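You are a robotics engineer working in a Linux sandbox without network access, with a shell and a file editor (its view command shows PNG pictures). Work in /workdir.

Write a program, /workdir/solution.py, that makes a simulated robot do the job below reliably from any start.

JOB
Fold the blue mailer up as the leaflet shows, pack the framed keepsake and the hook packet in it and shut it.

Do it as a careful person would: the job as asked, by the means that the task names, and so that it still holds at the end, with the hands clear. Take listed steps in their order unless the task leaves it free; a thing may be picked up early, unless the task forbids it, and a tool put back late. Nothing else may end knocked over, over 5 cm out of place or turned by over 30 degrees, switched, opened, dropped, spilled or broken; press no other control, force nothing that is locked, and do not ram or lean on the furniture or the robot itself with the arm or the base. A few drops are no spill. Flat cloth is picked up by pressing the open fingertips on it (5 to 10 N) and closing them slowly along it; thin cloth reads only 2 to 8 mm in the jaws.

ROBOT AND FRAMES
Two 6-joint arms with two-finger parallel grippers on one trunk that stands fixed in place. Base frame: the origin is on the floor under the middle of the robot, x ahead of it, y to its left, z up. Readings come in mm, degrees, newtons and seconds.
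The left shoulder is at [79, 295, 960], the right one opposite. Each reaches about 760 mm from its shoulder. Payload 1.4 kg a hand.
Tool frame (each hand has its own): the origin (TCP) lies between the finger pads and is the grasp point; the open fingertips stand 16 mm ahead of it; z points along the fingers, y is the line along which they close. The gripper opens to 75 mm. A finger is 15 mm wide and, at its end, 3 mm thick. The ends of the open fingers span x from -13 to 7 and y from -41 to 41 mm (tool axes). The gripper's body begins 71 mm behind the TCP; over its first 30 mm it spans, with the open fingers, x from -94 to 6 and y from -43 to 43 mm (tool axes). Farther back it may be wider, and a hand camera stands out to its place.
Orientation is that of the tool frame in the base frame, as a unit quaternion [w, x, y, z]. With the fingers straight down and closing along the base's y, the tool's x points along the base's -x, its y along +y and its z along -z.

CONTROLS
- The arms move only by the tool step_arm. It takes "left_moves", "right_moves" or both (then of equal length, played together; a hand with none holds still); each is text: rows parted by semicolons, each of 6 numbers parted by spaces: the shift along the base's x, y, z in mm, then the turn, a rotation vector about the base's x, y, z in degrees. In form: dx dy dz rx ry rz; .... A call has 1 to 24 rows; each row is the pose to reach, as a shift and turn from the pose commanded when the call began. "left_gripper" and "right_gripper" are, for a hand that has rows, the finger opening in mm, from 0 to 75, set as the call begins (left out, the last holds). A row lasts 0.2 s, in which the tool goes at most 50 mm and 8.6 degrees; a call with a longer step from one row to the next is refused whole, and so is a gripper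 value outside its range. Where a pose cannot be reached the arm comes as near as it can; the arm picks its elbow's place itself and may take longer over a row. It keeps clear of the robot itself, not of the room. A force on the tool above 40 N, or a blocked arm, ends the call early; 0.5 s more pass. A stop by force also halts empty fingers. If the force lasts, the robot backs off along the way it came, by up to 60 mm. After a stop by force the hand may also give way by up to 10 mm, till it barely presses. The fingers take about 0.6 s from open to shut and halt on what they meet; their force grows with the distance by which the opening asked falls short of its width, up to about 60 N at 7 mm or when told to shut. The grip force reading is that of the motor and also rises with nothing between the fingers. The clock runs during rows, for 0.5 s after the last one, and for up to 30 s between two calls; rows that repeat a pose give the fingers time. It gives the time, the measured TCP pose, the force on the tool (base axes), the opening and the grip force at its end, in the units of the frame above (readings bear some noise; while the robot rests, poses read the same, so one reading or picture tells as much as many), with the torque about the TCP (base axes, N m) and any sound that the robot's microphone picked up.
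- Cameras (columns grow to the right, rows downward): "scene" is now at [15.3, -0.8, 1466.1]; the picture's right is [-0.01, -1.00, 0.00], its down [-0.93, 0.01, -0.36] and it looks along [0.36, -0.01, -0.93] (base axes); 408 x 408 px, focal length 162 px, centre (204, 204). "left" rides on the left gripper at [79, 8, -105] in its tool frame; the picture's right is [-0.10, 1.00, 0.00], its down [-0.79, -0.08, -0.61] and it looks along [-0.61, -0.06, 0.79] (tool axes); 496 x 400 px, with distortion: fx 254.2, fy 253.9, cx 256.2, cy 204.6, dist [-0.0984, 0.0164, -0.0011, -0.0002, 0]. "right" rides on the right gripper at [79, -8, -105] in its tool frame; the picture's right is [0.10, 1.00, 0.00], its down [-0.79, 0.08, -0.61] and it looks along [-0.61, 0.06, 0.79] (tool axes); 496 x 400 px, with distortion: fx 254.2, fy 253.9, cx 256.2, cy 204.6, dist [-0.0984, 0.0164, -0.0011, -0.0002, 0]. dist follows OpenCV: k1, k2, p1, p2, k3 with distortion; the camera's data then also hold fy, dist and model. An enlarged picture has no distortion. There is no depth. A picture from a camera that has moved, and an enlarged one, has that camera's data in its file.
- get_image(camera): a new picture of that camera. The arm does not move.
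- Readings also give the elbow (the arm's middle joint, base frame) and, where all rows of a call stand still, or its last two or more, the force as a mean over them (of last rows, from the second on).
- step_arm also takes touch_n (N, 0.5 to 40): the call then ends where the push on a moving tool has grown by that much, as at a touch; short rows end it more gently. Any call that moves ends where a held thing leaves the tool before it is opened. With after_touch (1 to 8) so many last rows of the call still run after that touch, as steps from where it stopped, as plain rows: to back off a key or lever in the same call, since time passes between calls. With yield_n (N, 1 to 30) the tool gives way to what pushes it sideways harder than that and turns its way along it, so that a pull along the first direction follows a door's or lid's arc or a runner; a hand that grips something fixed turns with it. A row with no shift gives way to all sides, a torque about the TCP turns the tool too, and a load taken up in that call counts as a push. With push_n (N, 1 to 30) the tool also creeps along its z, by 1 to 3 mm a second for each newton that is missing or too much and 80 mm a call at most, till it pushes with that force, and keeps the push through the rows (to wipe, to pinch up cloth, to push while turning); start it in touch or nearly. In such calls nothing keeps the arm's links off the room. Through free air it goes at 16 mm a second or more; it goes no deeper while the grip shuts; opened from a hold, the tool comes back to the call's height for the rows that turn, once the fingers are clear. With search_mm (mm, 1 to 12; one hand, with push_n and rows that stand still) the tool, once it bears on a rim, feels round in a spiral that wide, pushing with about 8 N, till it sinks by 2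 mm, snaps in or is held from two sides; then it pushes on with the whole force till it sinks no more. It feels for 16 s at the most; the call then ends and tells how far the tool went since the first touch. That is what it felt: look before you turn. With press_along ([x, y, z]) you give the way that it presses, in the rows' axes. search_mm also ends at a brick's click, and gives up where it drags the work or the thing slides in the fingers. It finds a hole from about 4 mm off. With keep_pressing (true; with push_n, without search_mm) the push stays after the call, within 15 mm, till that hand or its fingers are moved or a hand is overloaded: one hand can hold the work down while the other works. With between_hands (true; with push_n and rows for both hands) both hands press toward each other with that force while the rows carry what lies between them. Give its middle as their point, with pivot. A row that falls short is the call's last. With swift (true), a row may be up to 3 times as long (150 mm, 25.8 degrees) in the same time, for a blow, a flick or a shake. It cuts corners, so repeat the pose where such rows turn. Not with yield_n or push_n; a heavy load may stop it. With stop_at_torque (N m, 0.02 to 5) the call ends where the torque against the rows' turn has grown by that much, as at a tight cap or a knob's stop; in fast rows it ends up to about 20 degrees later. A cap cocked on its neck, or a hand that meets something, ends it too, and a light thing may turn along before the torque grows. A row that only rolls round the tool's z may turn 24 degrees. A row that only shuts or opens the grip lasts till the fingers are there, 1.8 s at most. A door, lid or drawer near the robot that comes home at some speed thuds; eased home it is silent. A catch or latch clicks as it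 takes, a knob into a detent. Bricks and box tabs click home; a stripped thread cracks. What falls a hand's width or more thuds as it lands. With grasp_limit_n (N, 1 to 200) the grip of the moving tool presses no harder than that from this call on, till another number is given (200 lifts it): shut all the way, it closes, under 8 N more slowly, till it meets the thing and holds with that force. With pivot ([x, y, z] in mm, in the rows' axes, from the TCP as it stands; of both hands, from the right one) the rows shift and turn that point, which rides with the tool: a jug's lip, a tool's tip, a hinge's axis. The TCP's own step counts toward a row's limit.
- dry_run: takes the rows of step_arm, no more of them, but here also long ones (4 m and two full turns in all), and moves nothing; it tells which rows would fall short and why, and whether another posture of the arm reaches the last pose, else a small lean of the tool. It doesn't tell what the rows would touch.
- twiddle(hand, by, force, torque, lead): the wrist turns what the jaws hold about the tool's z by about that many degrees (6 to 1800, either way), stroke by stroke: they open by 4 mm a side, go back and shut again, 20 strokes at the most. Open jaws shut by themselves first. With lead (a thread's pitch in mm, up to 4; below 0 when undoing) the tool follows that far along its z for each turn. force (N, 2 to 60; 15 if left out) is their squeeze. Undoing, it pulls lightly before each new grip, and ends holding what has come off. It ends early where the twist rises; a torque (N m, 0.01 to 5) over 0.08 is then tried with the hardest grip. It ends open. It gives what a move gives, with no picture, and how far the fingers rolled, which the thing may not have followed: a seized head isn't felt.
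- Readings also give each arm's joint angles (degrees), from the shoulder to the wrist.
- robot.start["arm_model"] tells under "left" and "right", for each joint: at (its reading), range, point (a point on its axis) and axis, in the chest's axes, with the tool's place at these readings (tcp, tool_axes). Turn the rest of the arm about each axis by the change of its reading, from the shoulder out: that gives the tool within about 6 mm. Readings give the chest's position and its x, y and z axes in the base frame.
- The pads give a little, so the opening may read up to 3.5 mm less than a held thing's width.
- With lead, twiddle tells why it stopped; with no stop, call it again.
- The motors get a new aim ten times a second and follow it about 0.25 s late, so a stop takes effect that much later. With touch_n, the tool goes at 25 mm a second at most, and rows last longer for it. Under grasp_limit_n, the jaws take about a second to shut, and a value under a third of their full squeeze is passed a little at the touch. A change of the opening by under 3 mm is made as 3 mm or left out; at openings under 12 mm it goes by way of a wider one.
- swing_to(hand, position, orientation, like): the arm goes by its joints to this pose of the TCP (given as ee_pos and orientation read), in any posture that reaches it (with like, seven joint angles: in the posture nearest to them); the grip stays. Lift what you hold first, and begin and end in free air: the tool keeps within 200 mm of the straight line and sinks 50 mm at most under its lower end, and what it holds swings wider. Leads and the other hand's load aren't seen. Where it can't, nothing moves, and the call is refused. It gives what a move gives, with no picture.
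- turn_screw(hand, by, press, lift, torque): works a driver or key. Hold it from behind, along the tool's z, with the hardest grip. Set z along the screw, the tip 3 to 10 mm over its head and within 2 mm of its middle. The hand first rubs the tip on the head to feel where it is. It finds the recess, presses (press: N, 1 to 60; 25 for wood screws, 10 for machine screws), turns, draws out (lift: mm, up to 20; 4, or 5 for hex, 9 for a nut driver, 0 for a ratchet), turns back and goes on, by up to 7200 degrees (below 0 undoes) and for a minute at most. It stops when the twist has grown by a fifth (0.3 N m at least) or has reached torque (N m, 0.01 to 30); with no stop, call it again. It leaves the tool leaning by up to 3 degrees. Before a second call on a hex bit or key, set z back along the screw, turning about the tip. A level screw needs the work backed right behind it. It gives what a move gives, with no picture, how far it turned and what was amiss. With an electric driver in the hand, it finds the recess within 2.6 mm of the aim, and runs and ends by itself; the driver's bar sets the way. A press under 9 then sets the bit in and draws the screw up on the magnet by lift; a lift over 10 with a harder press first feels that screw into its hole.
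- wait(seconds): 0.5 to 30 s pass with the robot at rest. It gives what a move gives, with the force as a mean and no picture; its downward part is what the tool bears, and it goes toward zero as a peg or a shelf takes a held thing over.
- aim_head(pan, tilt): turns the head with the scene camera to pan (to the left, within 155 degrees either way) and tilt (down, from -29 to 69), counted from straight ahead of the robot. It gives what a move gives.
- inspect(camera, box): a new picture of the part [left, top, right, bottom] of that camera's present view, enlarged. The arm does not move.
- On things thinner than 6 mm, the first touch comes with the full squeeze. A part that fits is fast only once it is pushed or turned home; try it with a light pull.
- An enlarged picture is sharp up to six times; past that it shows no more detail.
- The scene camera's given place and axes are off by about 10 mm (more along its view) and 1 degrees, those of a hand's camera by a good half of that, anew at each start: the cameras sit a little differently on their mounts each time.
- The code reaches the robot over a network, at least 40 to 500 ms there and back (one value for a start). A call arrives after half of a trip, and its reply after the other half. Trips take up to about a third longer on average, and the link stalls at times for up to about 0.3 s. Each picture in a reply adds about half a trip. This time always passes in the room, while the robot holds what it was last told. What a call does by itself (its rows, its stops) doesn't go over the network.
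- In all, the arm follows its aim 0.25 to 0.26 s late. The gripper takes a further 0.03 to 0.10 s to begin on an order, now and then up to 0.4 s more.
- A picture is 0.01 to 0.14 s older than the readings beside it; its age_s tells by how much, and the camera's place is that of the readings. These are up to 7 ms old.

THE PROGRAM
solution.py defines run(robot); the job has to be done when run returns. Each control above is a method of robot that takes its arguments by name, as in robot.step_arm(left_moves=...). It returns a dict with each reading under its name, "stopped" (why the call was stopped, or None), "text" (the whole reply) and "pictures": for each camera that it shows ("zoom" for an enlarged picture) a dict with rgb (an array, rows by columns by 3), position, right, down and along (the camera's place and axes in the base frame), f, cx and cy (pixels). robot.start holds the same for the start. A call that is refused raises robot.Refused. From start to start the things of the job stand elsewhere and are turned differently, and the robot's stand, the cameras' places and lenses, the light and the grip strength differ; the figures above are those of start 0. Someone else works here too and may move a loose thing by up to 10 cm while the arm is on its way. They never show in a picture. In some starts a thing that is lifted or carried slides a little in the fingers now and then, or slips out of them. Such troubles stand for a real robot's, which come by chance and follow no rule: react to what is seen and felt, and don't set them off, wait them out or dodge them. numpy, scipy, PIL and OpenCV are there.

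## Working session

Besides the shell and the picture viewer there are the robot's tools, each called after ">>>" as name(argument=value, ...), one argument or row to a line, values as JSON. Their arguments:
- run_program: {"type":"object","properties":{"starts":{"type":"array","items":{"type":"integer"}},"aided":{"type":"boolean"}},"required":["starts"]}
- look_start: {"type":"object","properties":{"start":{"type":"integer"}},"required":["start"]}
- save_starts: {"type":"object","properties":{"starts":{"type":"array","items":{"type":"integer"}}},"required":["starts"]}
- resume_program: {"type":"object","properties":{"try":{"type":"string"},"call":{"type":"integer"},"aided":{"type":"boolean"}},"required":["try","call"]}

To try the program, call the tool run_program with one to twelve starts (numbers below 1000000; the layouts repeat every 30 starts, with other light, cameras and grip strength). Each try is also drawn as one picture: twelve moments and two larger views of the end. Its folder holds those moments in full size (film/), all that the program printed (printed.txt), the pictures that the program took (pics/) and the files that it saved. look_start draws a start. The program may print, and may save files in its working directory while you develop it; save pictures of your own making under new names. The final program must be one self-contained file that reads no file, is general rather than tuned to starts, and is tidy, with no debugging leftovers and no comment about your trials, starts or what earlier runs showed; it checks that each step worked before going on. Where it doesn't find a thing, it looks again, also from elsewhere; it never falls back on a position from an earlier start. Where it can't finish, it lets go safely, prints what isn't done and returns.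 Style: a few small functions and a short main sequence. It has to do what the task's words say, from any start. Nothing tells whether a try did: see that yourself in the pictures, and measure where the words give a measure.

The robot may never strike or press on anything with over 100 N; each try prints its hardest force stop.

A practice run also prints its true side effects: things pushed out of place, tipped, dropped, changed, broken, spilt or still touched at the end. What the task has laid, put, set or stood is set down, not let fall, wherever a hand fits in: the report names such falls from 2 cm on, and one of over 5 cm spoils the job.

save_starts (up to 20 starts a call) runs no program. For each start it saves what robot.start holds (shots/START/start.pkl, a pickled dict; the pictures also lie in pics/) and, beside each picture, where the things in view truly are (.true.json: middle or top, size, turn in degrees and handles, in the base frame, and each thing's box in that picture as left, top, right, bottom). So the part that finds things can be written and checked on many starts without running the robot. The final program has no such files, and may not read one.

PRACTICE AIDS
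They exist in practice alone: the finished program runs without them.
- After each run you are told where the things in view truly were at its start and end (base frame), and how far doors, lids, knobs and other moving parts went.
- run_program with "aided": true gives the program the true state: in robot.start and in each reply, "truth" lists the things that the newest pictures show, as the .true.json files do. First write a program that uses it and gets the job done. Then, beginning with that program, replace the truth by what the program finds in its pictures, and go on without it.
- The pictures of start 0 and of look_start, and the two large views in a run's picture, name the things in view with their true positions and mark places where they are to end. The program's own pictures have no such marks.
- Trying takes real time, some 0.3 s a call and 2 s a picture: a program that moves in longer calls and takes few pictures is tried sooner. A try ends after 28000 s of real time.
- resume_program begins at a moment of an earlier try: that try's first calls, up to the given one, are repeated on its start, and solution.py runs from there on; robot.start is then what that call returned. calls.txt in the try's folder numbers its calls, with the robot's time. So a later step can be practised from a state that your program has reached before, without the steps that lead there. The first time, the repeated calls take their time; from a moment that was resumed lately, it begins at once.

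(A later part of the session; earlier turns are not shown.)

```bash
cd /workdir/dev; cat p3.py p4.py p5.py
```

```text
# ---------------------------------------------------------------- cameras

class View:
    """A picture with its lens and the camera's pose."""

    def __init__(self, picture):
        self.rgb = picture['rgb']
        self.K = np.array([[picture['f'], 0, picture['cx']], [0, picture.get('fy', picture['f']), picture['cy']], [0, 0, 1]])
        self.dist = np.array(picture.get('dist', np.zeros(5)), float)
        self.pose = pose(square(np.array([picture['right'], picture['down'], picture['along']]).T), picture['position'])

    def project(self, points, camera=None):
        """Pixel coordinates, with whole numbers at the middle of pixels."""
        p = apply(inv(self.pose if camera is None else camera), points)
        xy = p[..., :2] / np.maximum(p[..., 2:], 5)
        r2 = np.minimum((xy ** 2).sum(-1, keepdims=True), 3)
        xy = xy * (1 + self.dist[0] * r2 + self.dist[1] * r2 ** 2)
        return xy * self.K.diagonal()[:2] + self.K[:2, 2] - 0.5

    def rays(self, pixels):
        """Directions in the camera's own axes, of length one along its view."""
        xy = cv2.undistortPointsIter(np.reshape(np.add(pixels, 0.5), (-1, 1, 2)), self.K, self.dist * [1, 1, 0, 0, 0],
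                                     None, None, (3, 30, 1e-9))
        return np.c_[xy.reshape(-1, 2), np.ones(len(xy))]

    def from_above(self, image, corner, size, per_mm, z):
        """An image made from this view, laid onto a level plane, rows along x and columns along y."""
        x, y = np.meshgrid(*(corner[i] + np.arange(int(size[i] * per_mm)) / per_mm for i in (0, 1)), indexing='ij')
        pixels = self.project(np.dstack([x, y, np.full_like(x, z)])).astype(np.float32)
        return cv2.remap(image, pixels, None, cv2.INTER_LINEAR)


def on_plane(camera, rays, z):
    """Where rays meet the level plane at z, and how far that is along the view."""
    directions = rays @ camera[:3, :3].T
    depth = (z - camera[2, 3]) / np.minimum(directions[:, 2], -0.05)
    return camera[:3, 3] + depth[:, None] * directions, depth


def head_view(rig, points=None, margin=0):
    """A picture of the scene camera: all of it, or enlarged round some points."""
    if points is None:
        rig.whole = view = View(rig.call('get_image', camera='scene')['pictures']['scene'])
        return view
    pixels = rig.whole.project(np.reshape(points, (-1, 3)), rig.whole.pose @ rig.head_fix)
    half = np.clip(np.ptp(pixels, axis=0).max() / 2 + margin / 5, 34, 200)
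    x, y = np.clip((pixels.min(0) + pixels.max(0)) / 2, half, len(rig.whole.rgb) - half)
    box = [int(round(c)) for c in (x - half, y - half, x + half, y + half)]
    view = View(rig.call('inspect', camera='scene', box=box)['pictures']['zoom'])
    view.pose = view.pose @ rig.head_fix
    return view


def hand_view(rig, side):
    """A picture of a hand's camera, posed by the calibrated arm."""
    arm = rig.arms[side]
    view = View(rig.call('get_image', camera=side)['pictures'][side])
    view.q, view.seat = arm.q, inv(read_pose(rig.reading, side)) @ view.pose
    view.pose = arm.true() @ view.seat @ arm.mount
    return view


def blue_mask(rgb):
    smooth = cv2.GaussianBlur(rgb.astype(np.float32), (0, 0), 0.7)
    red, blue = smooth[..., 0], smooth[..., 2]
    return ((blue - red) / (blue + red + 10) > 0.22).astype(np.uint8)


def blank_edge(view):
    """Rays to the border of the largest blue patch, where it meets something lighter."""
    smooth = cv2.GaussianBlur(view.rgb.astype(np.float32), (0, 0), 0.7)
    count, labels, sizes, _ = cv2.connectedComponentsWithStats(blue_mask(view.rgb))
    if count < 2:
        return np.zeros((0, 3))
    patch = (labels == 1 + np.argmax(sizes[1:, 4])).astype(np.uint8)
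    points = np.vstack([c[:, 0] for c in cv2.findContours(patch, cv2.RETR_LIST, cv2.CHAIN_APPROX_NONE)[0]])[::3]
    soft = cv2.GaussianBlur(patch.astype(np.float32), (0, 0), 2)
    normals = -np.dstack([cv2.Sobel(soft, -1, 1, 0), cv2.Sobel(soft, -1, 0, 1)])[points[:, 1], points[:, 0]]
    strength = np.linalg.norm(normals, axis=1)
    keep = (strength > 0.9) & (points > 6).all(1) & (points < np.array(patch.shape[::-1]) - 7).all(1)
    if not keep.any():
        return np.zeros((0, 3))
    points, normals = points[keep], normals[keep] / strength[keep, None]
    steps = np.arange(-5, 6.01, 0.25)
    across = cv2.remap(smooth, (points[:, None] + steps[:, None] * normals[:, None]).astype(np.float32), None, cv2.INTER_LINEAR)
    blueness = across[..., 2] - across[..., 0]
    first = np.argmax(blueness < 0.5 * blueness[:, :4].mean(1, keepdims=True), axis=1)
    keep = (first > 4) & (across[:, -1, 0] > 1.8 * across[:, 0, 0])
    if not keep.any():
        return np.zeros((0, 3))
    return view.rays((points + (steps[first] - 0.125)[:, None] * normals)[keep])


def find_blank(rig):
    """Rough pose of the flat blank from the whole scene picture, or None."""
    corner, per_mm, view = np.array([-200, -800]), 0.2, head_view(rig)
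    blue = blue_mask(view.from_above(view.rgb, corner, (1400, 1700), per_mm, TABLE)).astype(np.float32)
    best = (0.7, None)
    for yaw in range(-180, 180, 3):
        mask = blank_mask(per_mm, yaw=yaw)
        ring = cv2.dilate(mask, np.ones((7, 7), np.uint8)) - mask
        _, score, _, (column, row) = cv2.minMaxLoc(cv2.matchTemplate(blue, mask - ring.astype(np.float32), cv2.TM_CCORR))
        if score / mask.sum() > best[0]:
            best = (score / mask.sum(), (*(corner + 340 + np.array([row, column]) / per_mm), yaw))
    return best[1]


def finger_points(views):
    """Rays to the two open fingertips, which stay dark in all of a hand's pictures, with their places on the tool."""
    light = np.max([view.rgb.max(2) for view in views], axis=0).astype(np.float32)
    found = []
    for point in ((6.9, -38.6, 16), (6.9, 38.6, 16)):
        x, y = np.round(views[0].project(point, views[0].seat)).astype(int) - 35
        window = cv2.resize(light[y:y + 70, x:x + 70], None, fx=4, fy=4, interpolation=cv2.INTER_CUBIC)
        level = (np.percentile(window, 3) + np.percentile(window[:40], 30)) / 2
        _, labels, sizes, _ = cv2.connectedComponentsWithStats((window < level).astype(np.uint8))
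        finger = 1 + np.argmax(sizes[1:, 4])
        top = sizes[finger, 1]
        if 2 < top < 250:
            column = np.nonzero(labels[top + 8] == finger)[0].mean() + 0.5
            found.append((views[0].rays([x + column / 4 - 0.5, y + top / 4 - 0.5])[0], np.array(point)))
    return found


# ---------------------------------------------------------------- calibration

def park(rig, *sides):
    """Swing arms out of the scene camera's way."""
    rig.swing(**{side: np.array([-40.0, 10, 105, 60, 90, -20]) for side in sides or SIDES})


def viewing_joints(arm, box, count=9):
    """Postures that show the blank to the hand's camera from well-spread directions, in a short order."""
    found = []
    for q in np.random.default_rng(0).uniform([-10, 5, 30, -40, 50, -70], [65, 75, 135, 70, 130, 100], (5000, 6)):
        T = arm.true(q)
        camera, along = apply(inv(box) @ T, (79, 0, -105)), (inv(box) @ T)[:3, :3] @ (-0.61, 0, 0.79)
        if (820 < T[2, 3] < 910 and T[2, 2] < -0.5 and along[2] < -0.45 and 150 < camera[2] < 290
                and SIDES[arm.side] * T[1, 3] > -180 and T[0, 3] < 640):
            spot = camera - along * camera[2] / along[2]
            found.append((max(abs(spot[0] - 60) / 150, abs(spot[1]) / 170, 1), q))
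    limit = sorted(aside for aside, _ in found)[4 * count]
    found = np.array([q for aside, q in found if aside <= limit])
    chosen = [found[0]]
    while len(chosen) < count:
        chosen.append(found[np.argmax(np.min([np.linalg.norm((found - q) * [2, 2, 1, 1, 1.5, 0.7], axis=1) for q in chosen], 0))])
    order = [arm.q]
    while chosen:
        order.append(chosen.pop(int(np.argmin([np.abs(q - order[-1]).max() for q in chosen]))))
    return order[1:]


def fit_calibration(rig, place, hand_views, scene_view):
    """Fit joint offsets, camera mounts and the blank's pose to the blank's outline.  Returns the share that fits."""
    distance = outline_field()
    edges = {view: blank_edge(view) for view in [scene_view] + sum(hand_views.values(), [])}
    bent = {view: view.q + rig.arms[side].sag(view.q) for side, views in hand_views.items() for view in views}
    fingers = {side: finger_points(views) for side, views in hand_views.items()}
    arm_spread = [1.0, 2, 2, 2.5, 2.5, 2.5] + [6, 6, 9, 0.6, 0.6, 0.6] + [1.5, 1.5, 0.7, 0.4, 0.4]
    spread = np.array([30, 30, 3] + [10, 10, 20, 1, 1, 1] + arm_spread * 2)

    def unpack(x):
        for arm, part in zip(rig.arms.values(), x[9:].reshape(2, -1)):
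            arm.offset, arm.mount = part[:6], nudge(part[6:12])
            arm.stand = pose(p=part[12:15]) @ about(arm.points[0], (*part[15:], 0), 1)
        rig.box, rig.head_fix = flat_pose(*(place + x[:3])), nudge(x[3:9])

    def misfit(view, camera):
        points, depth = on_plane(inv(rig.box) @ camera, edges[view], CARD)
        return distance(points) / depth * view.K[0, 0]

    def residuals(x):
        unpack(x)
        parts = [misfit(scene_view, scene_view.pose @ rig.head_fix)]
        for side, views in hand_views.items():
            arm = rig.arms[side]
            parts += [misfit(v, arm.stand @ arm.chain(bent[v] + arm.offset)[0] @ v.seat @ arm.mount) for v in views]
            for ray, point in fingers[side]:
                seen = apply(inv(views[0].seat @ arm.mount), point)
                parts.append(np.tile(254 * (seen / seen[2] - ray)[:2], 25))
        return np.concatenate(parts + [np.tile(x / spread, 9)])

    x = np.zeros(len(spread))
    for scale in (20, 6, 2, 1):
        fit = least_squares(residuals, x, loss='cauchy', f_scale=scale, x_scale=spread, max_nfev=12)
        x = fit.x
    unpack(x)
    print('calibration share %.2f' % np.mean(np.abs(fit.fun) < 2), np.round(x[9:15], 1), np.round(x[26:32], 1))
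    return np.mean(np.abs(fit.fun) < 2)


def calibrate(rig):
    """Find the blank and, with it as the pattern, learn where the hands and cameras truly are."""
    park(rig)
    rig.move(grip={'left': 75, 'right': 75}, grasp_limit_n=200)
    for pan, tilt in ((5, 62), (5, 62), (25, 55), (-20, 55), (5, 62)):
        rig.call('aim_head', pan=pan, tilt=tilt)
        rig.head_fix = np.eye(4)
        place = find_blank(rig)
        if place is None:
            continue
        box, views = flat_pose(*place), {}
        for side, arm in rig.arms.items():
            views[side] = []
            for q in viewing_joints(arm, box):
                rig.swing(**{side: q})
                rig.call('wait', seconds=0.5)
                views[side].append(hand_view(rig, side))
            park(rig, side)
        scene, again = head_view(rig, mailer_corners(box, {}), 50), find_blank(rig)
        unmoved = again is not None and np.abs(np.subtract(again, place)).max() < 8
        if unmoved and fit_calibration(rig, np.array(place), views, scene) > 0.6:
            return
    raise GiveUp('finding the flat mailer')

# ---------------------------------------------------------------- tracking the mailer

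def cut_edges(name):
    """For each side of a panel's outline, whether it is a cut edge (brown) rather than a crease."""
    outline = np.array(PANELS[name][3], float)
    ends = np.stack([outline, np.roll(outline, -1, 0)])
    creases = [(at, axis) for other, (parent, at, axis, _) in PANELS.items() if parent and name in (other, parent)]
    return ~np.any([(np.abs((ends - at) @ (-axis[1], axis[0])) < 0.1).all(0) for at, axis in creases], axis=0)


CUTS = {name: cut_edges(name) for name in PANELS}
TRAVEL = {'front': (0, 115), 'back': (0, 115), 'ear': (-20, 115), 'outer': (0, 95), 'rim': (0, 100), 'inner': (0, 105),
          'wing': (-15, 115), 'lid': (-20, 30), 'tuck': (-10, 100)}


def creases(*names):
    """name -> the range of angles in which that crease is sought."""
    return {name: TRAVEL[name.split()[-1]] for name in names}


def draw_mailer(view, box, angles):
    """What the view would show of the mailer: 1 on its blue faces, 0 on its cut edges and around it."""
    canvas, drawn = np.zeros(2 * np.array(view.rgb.shape[:2]), np.uint8), []
    for name, frame in panel_frames(box, angles).items():
        outline = np.array(PANELS[name][3], float)
        up = np.sign((view.pose[:3, 3] - frame[:3, 3]) @ frame[:3, 2]) * CARD / 2
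        corners = apply(frame, [np.c_[outline, np.full(len(outline), z)] for z in (up, -up)])
        drawn.append((corners[..., 2].mean(), name, np.round((view.project(corners) * 2 + 0.5) * 8).astype(np.int32)))
    for _, name, (near, far) in sorted(drawn, key=lambda item: item[0]):
        sides = np.stack([near, np.roll(near, -1, 0), np.roll(far, -1, 0), far], axis=1)
        for side, cut in zip(sides, CUTS[name]):
            cv2.fillConvexPoly(canvas, side, 0 if cut else 255, shift=3)
        cv2.fillPoly(canvas, [near], 255, shift=3)
    return cv2.resize(canvas, view.rgb.shape[1::-1], interpolation=cv2.INTER_AREA).astype(np.float32) / 255


def arm_mask(rig, view):
    """1 where an arm may be in the view."""
    def block(low, high):
        return np.array(np.meshgrid(*zip(low, high))).reshape(3, -1).T

    mask, ball = np.zeros(view.rgb.shape[:2], np.uint8), np.vstack([np.eye(3), -np.eye(3), block((-0.6,) * 3, (0.6,) * 3)])
    for arm in rig.arms.values():
        T, joints, wide = arm.true(), arm.chain(arm.q)[1], arm.opening / 2
        parts = [np.vstack([joints[a] + 66 * ball, joints[b] + 66 * ball]) for a, b in ((1, 2), (2, 3), (3, 5))]
        parts += [apply(T, np.vstack(blocks)) for blocks in (
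            [block((-14, -wide - 7, 19), (11, wide + 7, 19)), block((-98, -wide - 32, -60), (12, wide + 32, -60))],
            [block((-102, -max(52, wide + 32), -60), (16, max(52, wide + 32), -125)), (-44, 0, -200) + 45 * ball],
            [(87, 0, -115) + 36 * ball, (-20, 0, -150) + 20 * ball])]
        for part in parts:
            cv2.fillConvexPoly(mask, cv2.convexHull(np.round(view.project(part)).astype(np.int32)), 1)
    return mask


def blueness(view):
    """From 0 on the table to 1 on the mailer, whatever the light's colour."""
    smooth = cv2.GaussianBlur(view.rgb.astype(np.float32), (0, 0), 0.6)
    ratio = (smooth[..., 2] - smooth[..., 0]) / (smooth[..., 2] + smooth[..., 0] + 10)
    light = smooth[..., 1] > np.percentile(smooth[..., 1], 70)
    table, card = np.median(ratio[light]), np.percentile(ratio, 95)
    return np.clip((ratio - table) / max(card - table, 0.3) * 2 - 0.25, 0, 1)


def fit_mailer(view, hidden, box, angles, free):
    """Fit the mailer's place and the angles of the free creases to a view.

    Returns its pose, the angles, and the share of its picture that is left unexplained.
    """
    seen = blueness(view)
    patches = cv2.morphologyEx((seen > 0.5).astype(np.uint8), cv2.MORPH_CLOSE, np.ones((7, 7)))
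    holes = cv2.dilate((ndimage.binary_fill_holes(patches | hidden) > (patches | hidden)).astype(np.uint8), np.ones((3, 3)))
    known = (1 - (hidden | holes)).astype(np.float32)
    limits = np.array([(-150, 150), (-150, 150), (-90, 90), *free.values()], float).T
    steps = np.r_[1, 1, 0.5, np.full(len(free), 1.5)]
    guess = x = np.clip([0, 0, 0] + [angles.get(name, 0) for name in free], *limits)

    def state(x):
        return box @ pose(rot(z=x[2]), (*x[:2], 0)), {**angles, **dict(zip(free, x[3:]))}

    def error(x, blur):
        every = max(2, int(blur))
        return cv2.GaussianBlur((draw_mailer(view, *state(x)) - seen) * known, (0, 0), blur)[::every, ::every].ravel()

    def refine(x, blur, count):
        for _ in range(4):
            now = error(x, blur)
            J = np.array([error(x + d, blur) - error(x - d, blur) for d in np.diag(steps)[:count]]) / 2
            weighted, stay = J / (1 + (now / 0.6) ** 2), np.where(np.arange(count) < 3, 1e-4, 0.02 / blur ** 2)
            change = np.linalg.solve(weighted @ J.T + np.diag(stay), -weighted @ now - stay * ((x - guess) / steps)[:count])
            x = np.clip(x + np.r_[np.clip(change, -12, 12), np.zeros(len(x) - count)] * steps, *limits)
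            if np.abs(change).max() < 0.2:
                break
        return x

    def scan(x):
        for i in range(3, len(x)):
            tries = [np.r_[x[:i], angle, x[i + 1:]] for angle in np.r_[x[i], np.arange(*limits[:, i], 3)]]
            x = min(tries, key=lambda y: (error(y, 1.5) ** 2).sum() + 0.01 * abs(y[i] - guess[i]))
        return x

    x = refine(refine(x, 10, 3), 4, 3)
    for blur in (3, 1.2):
        x = refine(scan(x), blur, len(x))
    drawn = draw_mailer(view, *state(x))
    near = cv2.dilate(drawn, np.ones((41, 41))) * known
    wrong = cv2.morphologyEx((np.abs(drawn - seen) * near > 0.6).astype(np.uint8), cv2.MORPH_OPEN, np.ones((5, 5)))
    return *state(x), wrong.sum() / max((drawn * known).sum(), 1)



def search_mailer(view, hidden, box, angles):
    """The pose round about the known one at which the mailer would cover most of the blue in a view."""
    score = (2 * blueness(view) - 1) * (1 - hidden)
    poses = [box @ pose(rot(z=yaw), (u, v, 0)) for u in range(-140, 141, 35) for v in range(-140, 141, 35) for yaw in range(-45, 46, 15)]
    return max(poses, key=lambda T: (draw_mailer(view, T, angles) * score).sum())


def look(rig, free, *outcomes, hands_away=True):
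    """Find the mailer's place and the angles of its free creases anew; outcomes are likely new angles."""
    if hands_away:
        park(rig)
    guesses = [{**rig.angles, **outcome} for outcome in (*outcomes, {}) if set(outcome) <= set(free)]
    corners, fits = np.vstack([mailer_corners(rig.box, angles) for angles in guesses]), []
    for wide in (False, True):
        view = head_view(rig, corners, 170 if wide else 45)
        hidden = arm_mask(rig, view)
        for angles in guesses:
            box = search_mailer(view, hidden, rig.box, angles) if wide else rig.box
            fits.append(fit_mailer(view, hidden, box, angles, free))
            if fits[-1][2] < 0.004:
                break
        box, angles, unexplained = min(fits, key=lambda fit: fit[2])
        if unexplained < 0.025:
            break
    seen(rig, view, box, angles, free, unexplained)
    if unexplained > 0.15:
        raise GiveUp('keeping sight of the mailer')
    rig.box, rig.angles = box, angles
    if wide:
        rig.box, rig.angles, _ = fit_mailer(view := head_view(rig, mailer_corners(box, angles), 45), arm_mask(rig, view), box, angles, free)


def confirm(rig):
    """With a hand about to touch the mailer, make sure that it is still where it was seen."""
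    view = head_view(rig, mailer_corners(rig.box, rig.angles), 45)
    box, _, unexplained = fit_mailer(view, arm_mask(rig, view), rig.box, rig.angles, {})
    seen(rig, view, box, rig.angles, None, unexplained)
    if (np.abs(place_of(inv(rig.box) @ box)) > (7, 7, 3.5)).any() or unexplained > 0.12:
        raise Mishap('the mailer is no longer where it was')


# ---------------------------------------------------------------- the table

MAP_CORNER, MAP_SIZE, MAP_STEP = np.array([120, -620]), (800, 1240), 4


def tints(view):
    """Redness, blueness and brightness of each pixel, as logarithms, relative to the bare table."""
    logs = np.log(cv2.GaussianBlur(view.rgb.astype(np.float32), (0, 0), 0.8) + 4)
    spots = np.round(view.project(np.mgrid[250:700:8, -420:400:8, TABLE:TABLE + 1].reshape(3, -1).T)).astype(int)
    samples = logs[tuple(spots[((spots >= 0) & (spots < logs.shape[1::-1])).all(1)].T[::-1])]
    paleness = samples.min(1)
    logs -= np.median(samples[paleness >= np.percentile(paleness, 75)], axis=0)
    return logs[..., 0] - logs[..., 1], logs[..., 2] - logs[..., 1], logs[..., 1]


def survey(rig):
    """Find the table's front edge, and map how far each place on it is from anything but the mailer."""
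    view = head_view(rig, [(200, y, TABLE) for y in (-480, 480)], 20)
    red, blue, bright = tints(view)
    bare = (np.abs(red) < 0.09) & (np.abs(blue) < 0.13) & (bright > -0.6)
    mailer = cv2.dilate(draw_mailer(view, rig.box, rig.angles), np.ones((11, 11))) > 0.5
    bare, covered = (view.from_above(mask.astype(np.uint8), MAP_CORNER, MAP_SIZE, 1 / MAP_STEP, TABLE)
                     for mask in (bare, mailer | (arm_mask(rig, view) > 0)))
    firsts = np.argmax(cv2.erode(bare & ~covered, np.ones((12, 1)), anchor=(0, 0)), axis=0)
    columns = [c for c in range(75, 260) if not covered[max(firsts[c] - 4, 0):firsts[c], c].any()]
    slope, first = stats.theilslopes(firsts[columns], np.subtract(columns, 185), method='joint')[:2]
    free = bare | covered | (np.arange(len(bare))[:, None] < first + 5 + slope * (np.arange(bare.shape[1]) - 185))
    rig.edge = int(MAP_CORNER[0] + MAP_STEP * first)
    rig.room = MAP_STEP * ndimage.distance_transform_edt(cv2.morphologyEx(free, cv2.MORPH_CLOSE, np.ones((3, 3))))
    cv2.imwrite('room%d.png' % Dev.n, np.clip(rig.room * 2 + 60 * free, 0, 255).astype(np.uint8)[::-1, ::-1])


def room_at(rig, points):
    return ndimage.map_coordinates(rig.room, ((np.asarray(points)[:, :2] - MAP_CORNER) / MAP_STEP).T, order=1, mode='nearest').min()


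def best_place(rig, ideal):
    """The pose near the ideal x and y where the mailer stands safely on the table, with room to work round it."""
    corners = mailer_corners(np.eye(4), rig.angles)
    low = corners[corners[:, 2] < 30]
    border = np.vstack([(1 - t) * low + t * low[:, None] for t in (0, 0.25, 0.5)]).reshape(-1, 3)
    border = np.unique(np.round(border / 12) * 12, axis=0)
    hand_room = np.array([(u, low[:, 1].min() - 35, 0) for u in (-40, 0, 40)])

    def cost(place):
        on_way = min(room_at(rig, apply(flat_pose(*(place_of(rig.box) * (1 - t) + t * np.r_[place, 0])), border)) for t in (0.4, 0.7))
        there = room_at(rig, apply(flat_pose(*place, 0), np.vstack([border, hand_room])))
        return (((place - ideal) / (20, 50)) ** 2).sum() + (max(0, 25 - there) / 4) ** 2 + (max(0, 6 - on_way) / 2) ** 2

    places = [np.array([x, y]) for x in range(max(340, rig.edge + 84), max(430, rig.edge + 100), 8) for y in range(20, 260, 12)]
    return flat_pose(*min(places, key=cost), 0)


# ---------------------------------------------------------------- basic moves

CORNER = np.array([5.0, 0.0, 16.0])   # the fingertips' foremost corner when the hand leans toward its camera
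READY = np.array([0, 60, 90, 50, 90, 0.0])
OTHER = {'left': 'right', 'right': 'left'}


def hand(yaw=0.0, roll=0.0, pitch=0.0):
    """Fingers down, then leaned back by pitch and to the right by roll, then turned by yaw."""
    return rot(z=yaw) @ rot(x=roll) @ rot(y=-pitch) @ DOWN


def tool(rig, place, R, point=TIP):
    """The tool pose with one of its points at a place in the mailer's frame."""
    return rig.box @ pose(R, np.asarray(place, float) - R @ point)


def crosswise(rig, place, tilt, pitch, finger=0.0):
    """The left hand closing along u and leaning toward the lid by tilt, with a point between its fingertips at a place."""
    return tool(rig, place, rot(y=tilt) @ hand(-90, 0, pitch), CORNER + (0, finger, 0))


def raised(T, height):
    return pose(p=(0, 0, height)) @ T


def on_panel(rig, name, point, **angles):
    """A point of the flat blank, where it now is in the mailer's frame."""
    return apply(panel_frames(np.eye(4), {**rig.angles, **angles})[name], point)


def aside(rig, side):
    """A tool pose well clear of the mailer, beside it."""
    s = SIDES[side]
    return tool(rig, (-10, 240 * s, 170), hand(0, -s * 25, 15))


def come(rig, side, T=None):
    """Swing a hand to a pose in free air, by default beside the mailer."""
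    rig.swing(**{side: rig.arms[side].joints_for(aside(rig, side) if T is None else T, READY)})


def hold_down(rig, side, place, R, force, opening):
    """Press the fingertips on the mailer's floor and leave them there."""
    on = tool(rig, (*place, CARD), R, CORNER)
    come(rig, side)
    rig.move(grip={side: opening}, pace=40, grasp_limit_n=200, **{side: [raised(on, 120), raised(on, 12)]})
    rig.settle(side, within=2)
    confirm(rig)
    rig.move(push={side: (0, 0, -4)}, pace=6, **{side: on})
    rig.move(push={side: (0, 0, -force)}, rows=4, **{side: on})


def hold_floor(rig, side):
    hold_down(rig, side, (-14, 42 * SIDES[side]), hand(-22 * SIDES[side], -6 * SIDES[side], 26), 25, 0)


def let_up(rig, side, height=120):
    """Take the pressure off, then lift the hand."""
    goal = rig.arms[side].goal
    rig.move(rows=3, **{side: goal})
    rig.move(pace=30, **{side: [raised(goal, 10), raised(goal, height)]})


def stand_back(rig, side):
    let_up(rig, side)
    rig.move(pace=40, **{side: aside(rig, side)})


def pinch(rig, side):
    """Shut the fingers on a single layer of card."""
    rig.move(grip={side: 0}, push={side: rig.arms[side].push}, grasp_limit_n=200, hold=4); show(rig, 'pinch %.1f' % rig.arms[side].opening, side)
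    if not 0.8 < rig.arms[side].opening < 5:
        raise Mishap(f'the {side} hand did not get hold of the card')


def withdraw(rig):
    """Take off all pressure, let go of any card and draw both hands back the way they came."""
    for side, arm in rig.arms.items():
        if arm.push.any():
            rig.move(rows=4, **{side: arm.goal})
    for side, arm in rig.arms.items():
        if np.linalg.norm(apply(inv(rig.box), arm.goal[:3, 3])[:2]) < 400 or arm.goal[2, 3] < TABLE + 100:
            rig.move(grip={side: max(arm.opening, 20)}, grasp_limit_n=200, hold=2)
            back = arm.goal @ pose(p=(0, 0, -45))
            rig.move(**{side: [back, raised(back, max(0, TABLE + 130 - back[2, 3]))]})


def slide(rig, target):
    """Drag the flat blank to a pose with a fingertip of each hand on its side panels."""
    def at(box, side):
        s = SIDES[side]
        return pose(R := hand(-48 * s, 0, 28), apply(box, (0, 134 * s, CARD)) - R @ CORNER)

    beyond = between(rig.box, target, 1.12)
    rig.swing(**{side: arm.joints_for(raised(at(rig.box, side), 110), READY) for side, arm in rig.arms.items()})
    rig.move(grip=dict.fromkeys(SIDES, 0), grasp_limit_n=200, **{side: raised(at(rig.box, side), 14) for side in SIDES})
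    confirm(rig)
    rig.move(push=dict.fromkeys(SIDES, (0, 0, -4)), pace=6, **{side: at(rig.box, side) for side in SIDES})
    rig.move(push=dict.fromkeys(SIDES, (0, 0, -9)), rows=3, **{side: at(rig.box, side) for side in SIDES})
    ways = {side: (at(beyond, side) - at(rig.box, side))[:3, 3] for side in SIDES}
    pull = {side: 4.5 * way / max(np.linalg.norm(way), 10) + (0, 0, -9) for side, way in ways.items()}
    for shares in ([0.1], [0.4, 0.7, 1]):
        rig.move(push=pull, pace=12, **{side: [at(between(rig.box, beyond, t), side) for t in shares] for side in SIDES})
    rig.move(rows=3, **{side: at(beyond, side) for side in SIDES})
    rig.move(pace=30, **{side: [raised(at(beyond, side), height) for height in (10, 120)] for side in SIDES})
```

```bash
cd /workdir/dev; cat p8.py p9.py
```

```text
# ---------------------------------------------------------------- packing

GOODS = {'framed keepsake': (88, 58, 17), 'hook packet': (70, 44, 17)}
BOARD, PICK_PITCH = 6, 27


def good_mask(view, name):
    """1 where a view has the colours of one of the goods; and where it has those of their wooden board."""
    red, blue, _ = tints(view)
    yellow = blue < np.minimum(-0.38, -2.2 * red - 0.08)
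    mask = yellow if name == 'hook packet' else (blue > 0.08) & (red > -0.33)
    mask = cv2.morphologyEx(mask.astype(np.uint8), cv2.MORPH_OPEN, np.ones((3, 3)))
    closed = cv2.morphologyEx(mask, cv2.MORPH_CLOSE, np.ones((5, 5)))
    holes = ndimage.label(closed == 0)[0]
    small = np.bincount(holes.ravel())[holes] < 0.03 * mask.size
    return (closed | small).astype(np.float32), ((red > 0.06) & (blue < -0.06) & ~yellow).astype(np.float32)


def find_good(view, name, low, high, hidden=0):
    """Pose of the underside of one of the goods, its length along x, sought between two corners; or None."""
    size, (mask, wood), low = np.array(GOODS[name]), good_mask(view, name), np.subtract(low, 70)
    above = view.from_above((2 * mask - 1) * (1 - hidden), low, np.add(high, 70) - low, 0.5, TABLE + 13)
    grid, best = np.moveaxis(np.mgrid[-70:70:2, -70:70:2], 0, 2), (0.4, None)
    for yaw in range(0, 180, 6):
        outside = (np.abs(grid @ rot(z=yaw)[:2, :2]) - size[:2] / 2).max(2)
        inner, ring = outside < 0, (outside > 8) & (outside < 18)
        pattern = np.float32(inner / inner.sum() - ring / ring.sum()) / 2
        _, score, _, (column, row) = cv2.minMaxLoc(cv2.matchTemplate(above, pattern, cv2.TM_CCORR))
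        if score > best[0]:
            best = (score, np.array([*(low + 70 + 2 * np.array([row, column])), yaw]))
    if best[1] is None:
        return None

    def outline(place, height, margin=0, levels=(0, size[2])):
        corners = np.array(np.meshgrid(*[(-half - margin, half + margin) for half in size[:2] / 2], levels)).reshape(3, -1).T
        pixels = view.project(apply(raised(flat_pose(*place), height), corners))
        hull = cv2.convexHull(np.round(pixels * 16).astype(np.int32))
        return cv2.fillConvexPoly(np.zeros(mask.shape, np.uint8), hull, 255, cv2.LINE_AA, 4) / np.float32(255)

    around = outline(best[1], 3, 22) - outline(best[1], 3, 6)
    height = BOARD * ((wood * around).sum() > 0.25 * around.sum())

    def cost(place):
        """The top has to have the colours; the sides, which lie in shade, may have them."""
        return ((0.4 * outline(place, height, levels=size[2:]) * (1 - mask) - outline(place, height) * mask) * (1 - hidden)).sum()

    fit = minimize(cost, best[1], method='Nelder-Mead',
                   options={'initial_simplex': best[1] + np.vstack([(0, 0, 0), 5 * np.eye(3)]), 'xatol': 0.3, 'fatol': 5})
    Dev.found = (best[0], -fit.fun / outline(fit.x, height).sum(), outline(fit.x, height), mask)
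    return raised(flat_pose(*fit.x), height)


def locate(rig, name):
    """Find one of the goods with the scene camera: first anywhere in reach, then in a close view."""
    for low, high in (((rig.edge, -470), (720, 260)), ((rig.edge, -620), (850, 550))):
        view = head_view(rig, [(*low, TABLE), (*high, TABLE), (low[0], high[1], TABLE)])
        found = find_good(view, name, low, high, arm_mask(rig, view))
        if found is not None:
            view = head_view(rig, found[:3, 3], 170)
            found = find_good(view, name, found[:2, 3] - 25, found[:2, 3] + 25, arm_mask(rig, view))
        spotted(rig, view, name, found)
        if found is not None:
            return found
    return None


def is_packed(rig, found):
    return found is not None and (np.abs(place_of(inv(rig.box) @ found)[:2]) < (48, 84)).all()


def grasp_pose(rig, found):
    """The right hand's pose for taking a thing across its width, from the end that suits the arm and clears the mailer."""
    def cost(T):
        arm, camera = rig.arms['right'], apply(inv(rig.box) @ T, (87, 0, -115))
        q = arm.joints_for(T, READY)
        near_limits = -min(np.minimum(q - arm.low, arm.high - q)[3:].min(), 40)
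        in_the_way = abs(camera[0]) < 110 and abs(camera[1]) < 185 or apply(T, (87, 0, -115))[0] < 185
        return 10 * sum(gap(arm.true(q), T)) + near_limits + 150 * in_the_way

    poses = [found @ pose(R, (-7 * cosd(yaw), 0, 6) - R @ TIP) for yaw in (0, 180) for R in [hand(yaw, 0, PICK_PITCH)]]
    return min(poses, key=lambda T: cost(T) + cost(raised(T, 50)))


def pick(rig, name, found):
    """Hover over one of the goods until the hand's camera shows it between the fingers, then take it."""
    rig.move(grip={'right': 75}, grasp_limit_n=200)
    grasp = grasp_pose(rig, found)
    come(rig, 'right', raised(grasp, 110))
    for _ in range(3):
        rig.move(right=raised(grasp, 34))
        rig.settle('right', within=2)
        view = hand_view(rig, 'right')
        now = find_good(view, name, found[:2, 3] - 30, found[:2, 3] + 30)
        spotted(rig, view, name, now)
        if now is None:
            break
        u, v, turn = place_of(inv(found) @ now)
        turn = (turn + 90) % 180 - 90
        if abs(turn) > 25:
            break
        step = found @ pose(rot(z=turn), (u, v, now[2, 3] - found[2, 3])) @ inv(found)
        found, grasp = step @ found, step @ grasp
        if np.hypot(u, v) < 9 and abs(turn) < 7:
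            rig.move(right=[raised(grasp, 22), grasp], pace=10, hold=1)
            rig.move(grip={'right': 0}, grasp_limit_n=20, hold=7); show(rig, 'gripped', 'right')
            if -7 < rig.arms['right'].opening - GOODS[name][1] < 7:
                return
            rig.move(grip={'right': 75}, grasp_limit_n=200, hold=3)
            break
    raise Mishap(f'the {name} is no longer where it was')


def put_in(rig, name, found, slot):
    """Carry one of the goods low over the table, lift it over the side wall and set it down at a slot (u, v, height)."""
    def go(way, **options):
        rig.move(right=way, carrying=True, **options)
        if arm.opening < 15:
            raise Mishap(f'the {name} slipped out of the fingers')

    def at(u, v, height, yaw=0):
        return tool(rig, (u, v, height + 6), hand(yaw, 0, PICK_PITCH))

    arm = rig.arms['right']
    pick(rig, name, found)
    go(raised(arm.goal, 4))
    start = np.r_[apply(inv(rig.box) @ arm.goal, TIP)[:2], 38, place_of(inv(rig.box) @ arm.goal @ pose(DOWN))[2]]
    go(at(*start))
    go([at(*(start + t * ((-12, -185, 38, 0) - start))) for t in np.linspace(0.2, 1, 5)])
    try:
        confirm(rig)
    except Mishap:
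        look(rig, {}, hands_away=False)
    go([at(-12, -175, 84), at(-8, slot[1], 84), at(*slot[:2], 62), at(*slot[:2], slot[2] + 16)])
    rig.settle('right', within=2)
    go(at(*slot[:2], slot[2] - 2), pace=6, hold=1); show(rig, 'down', 'right')
    rig.move(grip={'right': min(arm.opening + 11, 75)}, grasp_limit_n=200, hold=2)
    rig.move(right=[at(*slot[:2], slot[2] + 30), at(-12, slot[1], 95), aside(rig, 'right')])


def free_slot(rig, name, others):
    """Where to set one of the goods in the mailer: beside those that are in it, or else on top of them."""
    for v in (32, -32) if name == 'framed keepsake' else (-39, 39):
        for other, found in others.items():
            u0, v0, turn = place_of(inv(rig.box) @ found)
            if abs(v - v0) < np.abs((sind(turn), cosd(turn))) @ GOODS[other][:2] / 2 + GOODS[name][1] / 2 + 9:
                break
        else:
            return 0, v, CARD
    return np.clip(u0, -8, 4), np.clip(v0, -32, 32), CARD + GOODS[other][2]


# ---------------------------------------------------------------- shutting

SPRING = 4.0   # N mm per degree of the lid's and the tuck flap's creases


def fold_wing(rig, side, squeezed=17):
    """While the other hand pinches the lid, sweep a wing round with one finger and squeeze it toward the lid."""
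    s, other = SIDES[side], OTHER[side]
    grasp = tool(rig, on_panel(rig, 'lid', (229, -s * 25, 0)), hand(90 * s, 0, 20))
    beside = pose(p=rig.box[:3, 1] * -s * 150) @ raised(grasp, 25)
    rig.move(grip={other: 60, side: 62}, grasp_limit_n=200)
    come(rig, other, beside)
    confirm(rig)
    rig.move(**{other: [raised(grasp, 25), grasp]})
    rig.settle(other, within=2)
    pinch(rig, other)

    def at(before, beyond, opening=62):
        """One finger so far before the lid's face and beyond its edge; the other one stays behind the lid."""
        place = on_panel(rig, 'lid', (192, s * (92 + beyond), before))
        return tool(rig, place, hand(-90 * s, 0, 62), (-8, -s * opening / 2, 16))

    come(rig, side, raised(at(-28, 130), 30))
    rig.move(**{side: at(-28, 41)})
    rig.settle(side, within=2)
    for before, beyond in ((8, 41), (27, 36), (39, 24), (45, 6), (46, -12), (44, -28)):
        angle = np.degrees(np.arctan2(before, beyond))
        force = rig.box[:3, :3] @ (-cosd(angle), -s * sind(angle), 0) * min(1 + angle / 45, 3)
        lever = apply(at(before, beyond), TIP) - apply(grasp, TIP)
        rig.move(pace=10, rows=2, ease=False, push={side: force, other: -np.r_[force, 0.5 * np.cross(lever, force)]},
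                 **{side: at(before, beyond), other: grasp})
    for opening in (40, 26, squeezed):
        rig.move(grip={side: opening}, pace=10, rows=3, **{side: at(opening - CARD / 2, -30, opening), other: grasp})
    rig.call('wait', seconds=10); show(rig, 'held', side, other)
    rig.move(grip={side: 70}, hold=2, **{side: at(62, -10, 70)})
    rig.move(**{side: [at(62, 60, 70), raised(at(40, 130), 30)]})
    rig.move(grip={other: 50}, hold=2)
    rig.move(**{other: [raised(grasp, 25), beside]})


def hold_rim(rig):
    """Pin the mailer by the top of its right wall."""
    on_rim = tool(rig, (-12, -100, 64), hand(0, 30, 22))
    come(rig, 'right')
    rig.move(right=[raised(on_rim, 60), raised(on_rim, 10)], grip={'right': 0}, grasp_limit_n=200)
    rig.settle('right')
    confirm(rig)
    rig.move(right=on_rim, pace=5, push={'right': (0, 0, -4)})
    rig.move(right=on_rim, push={'right': (0, 0, -9)})


def crease_tuck(rig, peak=110):
    """Pinch the tuck flap and bend it over until its crease keeps a set."""
    def at(lid, tuck, out=0):
        along = np.array([cosd(50), sind(50), 0])
        R = np.array([np.cross((0, 0, 1), along), (0, 0, -1), -along]).T
        return panel_frames(rig.box, {**rig.angles, 'lid': lid, 'tuck': tuck})['tuck'] @ pose(R, (272, 15, 0) + out * along)

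    def load(lid, tuck):
        return {'left': np.r_[rig.box[:3, :3] @ ((tuck - lid) / 38, 0, -3), -rig.box[:3, 1] * 3.5 * tuck]}

    lid, tuck, leftward = rig.angles['lid'], rig.angles['tuck'], pose(p=rig.box[:3, 1] * 90)
    rig.move(grip={'left': 60}, grasp_limit_n=200)
    come(rig, 'left', leftward @ at(lid, tuck, 70))
    hold_rim(rig)
    rig.move(left=[at(lid, tuck, 60), at(lid, tuck)])
    rig.settle('left', within=2)
    pinch(rig, 'left')
    for stage in ((0, 35), (-5, 70), (-14, 96), (-21, peak)):
        if stage[1] > tuck:
            rig.move(left=at(*stage), push=load(*stage), pace=12)
    rig.call('wait', seconds=10); show(rig, 'held', 'left', 'right')
    rig.move(left=[at(-8, 92), at(8, 70)])
    rig.move(grip={'left': 45}, hold=2)
    rig.move(left=[at(8, 70, 70), leftward @ at(8, 70, 70)])
    stand_back(rig, 'right')


def shut_lid(rig):
    """Push the lid over by its tuck flap, squeeze the flap in behind the front wall, then press the lid home."""
    def inward(angle):
        return rig.box[:3, :3] @ (-cosd(angle), 0, -sind(angle))

    def at(tip, lean, finger):
        return tool(rig, tip, rot(y=-lean) @ hand(-90, 0, 15), CORNER + (0, finger, 0))

    def on_lid(lid):
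        return on_panel(rig, 'lid', (242.5 - far, 5, -CARD / 2), lid=lid)

    def moment(angle, rest):
        return SPRING * min(angle - rest, 0.34 * angle + 8.6)

    def astride(lid, tuck, opening=None):
        """One fingertip on the flap and, unless an opening is given, the other on the lid; neither has to slide."""
        lid, tuck = max(lid, first), max(tuck, rest)
        tip = on_panel(rig, 'tuck', (242.5 + near, 5, -CARD / 2), lid=lid, tuck=tuck)
        across, on_tuck = on_lid(lid) - tip, moment(tuck, rest) / near
        lower = inward(lid + tuck - 90) / (120 * sind(tuck)) if opening else inward(lid) / (120 - far)
        force = on_tuck * inward(lid + tuck) + (moment(lid, first) - on_tuck * (near + 120 * cosd(tuck))) * lower
        opening = opening or np.linalg.norm(across)
        return at(tip, max(np.degrees(np.arctan2(across[2], across[0])), -3), -opening / 2), opening, force

    def press(lid, opening, lean, force):
        return at(on_lid(lid), lean, opening / 2), opening, force * inward(lid)

    def go(*stages):
        for T, opening, force in stages:
            rig.move(left=T, grip={'left': opening}, push={'left': force}, pace=8)

    rest, first, near, far = rig.angles['tuck'], rig.angles['lid'], 32, 38
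    tucked = first > 70
    start, opening, _ = press(first, 75, 0, 0) if tucked else astride(first, rest, 60)
    rig.move(grip={'left': opening}, grasp_limit_n=200)
    come(rig, 'left', pose(p=rig.box[:3, :3] @ (-60, 110, 55)) @ start)
    hold_rim(rig)
    rig.move(left=[pose(p=rig.box[:3, :3] @ (-40, 40, 50)) @ start, raised(start, 30), raised(start, 9)])
    rig.settle('left', within=2)
    if not tucked:
        rig.force_through('left', [astride(*stage, 60)[::2] for stage in ((12, 70), (25, 77), (38, 84), (50, 90))], most=2, pace=8)
        go(*[astride(*stage) for stage in ((51, 93), (53, 102), (55, 111), (58, 119), (66, 119), (74, 117))])
        go(press(76, 48, 28, 4), press(79, 58, 16, 4), press(83, 75, 6, 4))
    go(press(88, 75, 2, 6), press(92, 75, 0, 9), press(94, 75, 0, 13))
    rig.call('wait', seconds=15); show(rig, 'pressed', 'left')
    stand_back(rig, 'left')
    stand_back(rig, 'right')
    rig.call('wait', seconds=10)


def lid_is_shut(rig):
    """From above a lid that is ajar looks shut, so see it from the side with the left hand's camera."""
    if rig.angles['lid'] < 60:
        return False
    come(rig, 'left', tool(rig, (0, 195, 135), hand(-90, 0, 56)))
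    rig.call('wait', seconds=0.5)
    view = hand_view(rig, 'left')
    fingers = np.zeros(view.rgb.shape[:2], np.uint8)
    fingers[int(view.project(apply(rig.arms['left'].true(), (7, 38, 16)))[1]) - 6:] = 1
    box, angles, bad = fit_mailer(view, fingers, rig.box, rig.angles, {'lid': (30, 93)}); seen(rig, view, box, angles, ['lid'], bad)
    rig.angles['lid'] = angles['lid']
    park(rig, 'left')
    return angles['lid'] > 86


# ---------------------------------------------------------------- the job

BLANK_PLACE, WORK_PLACE, BOX_PLACE = (385, 90), (395, 90), (400, 60)


def both(*names):
    return [f'{side} {name}' for side in SIDES for name in names]


def position(rig, ideal):
    """Bring the mailer to where both arms can work on it."""
    target, standing = best_place(rig, ideal), rig.angles['front'] > 60
    for _ in range(4):
        off = np.abs(place_of(rig.box) - place_of(target))
        if (off < ((12, 22, 4) if standing else (16, 28, 9))).all() and rig.box[0, 3] > rig.edge + 78:
            return
        print('position', place_of(rig.box), '->', place_of(target), 'edge', rig.edge)
        try:
            (carry if standing else slide)(rig, target)
            rig.box = target
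        except Mishap as mishap:
            print('Trying again:', mishap)
            withdraw(rig)
        look(rig, {})


def achieve(rig, what, step, done, free, *outcomes, place=WORK_PLACE, tries=4):
    """Repeat a step, looking at the mailer after each go, until it is done."""
    for _ in range(tries):
        if done():
            return
        if place:
            position(rig, place)
        print('==', what, Dev.n)
        try:
            step(rig)
        except Mishap as mishap:
            print('Trying again:', mishap)
            withdraw(rig)
        look(rig, free() if callable(free) else free, *outcomes)
    if not done():
        raise GiveUp(what)


def folded(rig, least, *names):
    return lambda: min(rig.angles[name] for name in names) >= least


def get_ready(rig):
    """Calibrate on the blank and slide it into place; if that is far off, calibrate there again."""
    for _ in range(2):
        calibrate(rig); print('calibrated', Dev.n, place_of(rig.box)); rig.__dict__.pop('gauge', 0)
        survey(rig)
        found = rig.box
        position(rig, BLANK_PLACE)
        if gap(found, rig.box)[0] < 60:
            return


def fold_walls(rig):
    def front(rig):
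        (prise_front if rig.angles['front'] < 13 else raise_front)(rig)

    ears = both('front ear', 'back ear')
    achieve(rig, 'raising the front wall', front, folded(rig, 68, 'front'), creases('front'), {'front': 25}, {'front': 84},
            place=BLANK_PLACE, tries=7)
    achieve(rig, 'raising the back wall', raise_back, folded(rig, 70, 'back'), creases('back', 'front', 'lid', *ears), {'back': 84},
            place=BLANK_PLACE)
    for side in ('right', 'left'):
        pair = [name for name in ears if side in name]
        achieve(rig, f'folding the {side} ears in', lambda rig: fold_ears(rig, side), folded(rig, EAR_IN, *pair),
                creases('back', 'front', *pair), dict.fromkeys(pair, 86))


def fold_sides(rig):
    achieve(rig, 'raising the side walls', bend_sides, folded(rig, 15, *both('outer')), creases('back', 'front', *both('outer')),
            dict.fromkeys(both('outer'), 22))
    for side in ('right', 'left'):
        chain, clicks = [f'{side} {name}' for name in ('outer', 'rim', 'inner')], rig.clicks + 2
        achieve(rig, f'locking the {side} wall', lambda rig: lock_side(rig, side, clicks), lambda: rig.clicks >= clicks,
                lambda: creases('lid') if rig.clicks >= clicks else creases('back', 'front', *chain), dict(zip(chain, (88, 60, 80))), tries=3)


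def pack(rig):
    packed = {}

    def pack_next(rig):
        found = {name: locate(rig, name) for name in GOODS}
        packed.update({name: T for name, T in found.items() if is_packed(rig, T)})
        for name, T in found.items():
            if T is not None and not is_packed(rig, T):
                packed.pop(name, None)
                return put_in(rig, name, T, free_slot(rig, name, packed))

    achieve(rig, 'packing the goods', pack_next, lambda: len(packed) == len(GOODS), creases('lid'), tries=9)


def close(rig):
    survey(rig)
    for side in ('right', 'left'):
        wing = f'{side} wing'
        achieve(rig, f'folding the {wing} in', lambda rig: fold_wing(rig, side), folded(rig, 84, wing), creases('lid', 'tuck', wing),
                {wing: 93}, place=BOX_PLACE)
    achieve(rig, 'creasing the tuck flap', crease_tuck, folded(rig, 45, 'tuck'), creases('lid', 'tuck'), {'tuck': 62}, place=BOX_PLACE)
    achieve(rig, 'shutting the lid', shut_lid, lambda: lid_is_shut(rig), {'lid': (-10, 92), 'tuck': (50, 95)}, {'lid': 90, 'tuck': 90},
            {'lid': 48, 'tuck': 70}, place=None)


def job(robot):
    rig = Rig(robot)
    try:
        get_ready(rig)
        fold_walls(rig)
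        fold_sides(rig)
        pack(rig)
        close(rig)
    except (GiveUp, robot.Refused) as reason:
        print('The job is not done; it failed at:', reason)
        withdraw(rig)
    show(rig)
```

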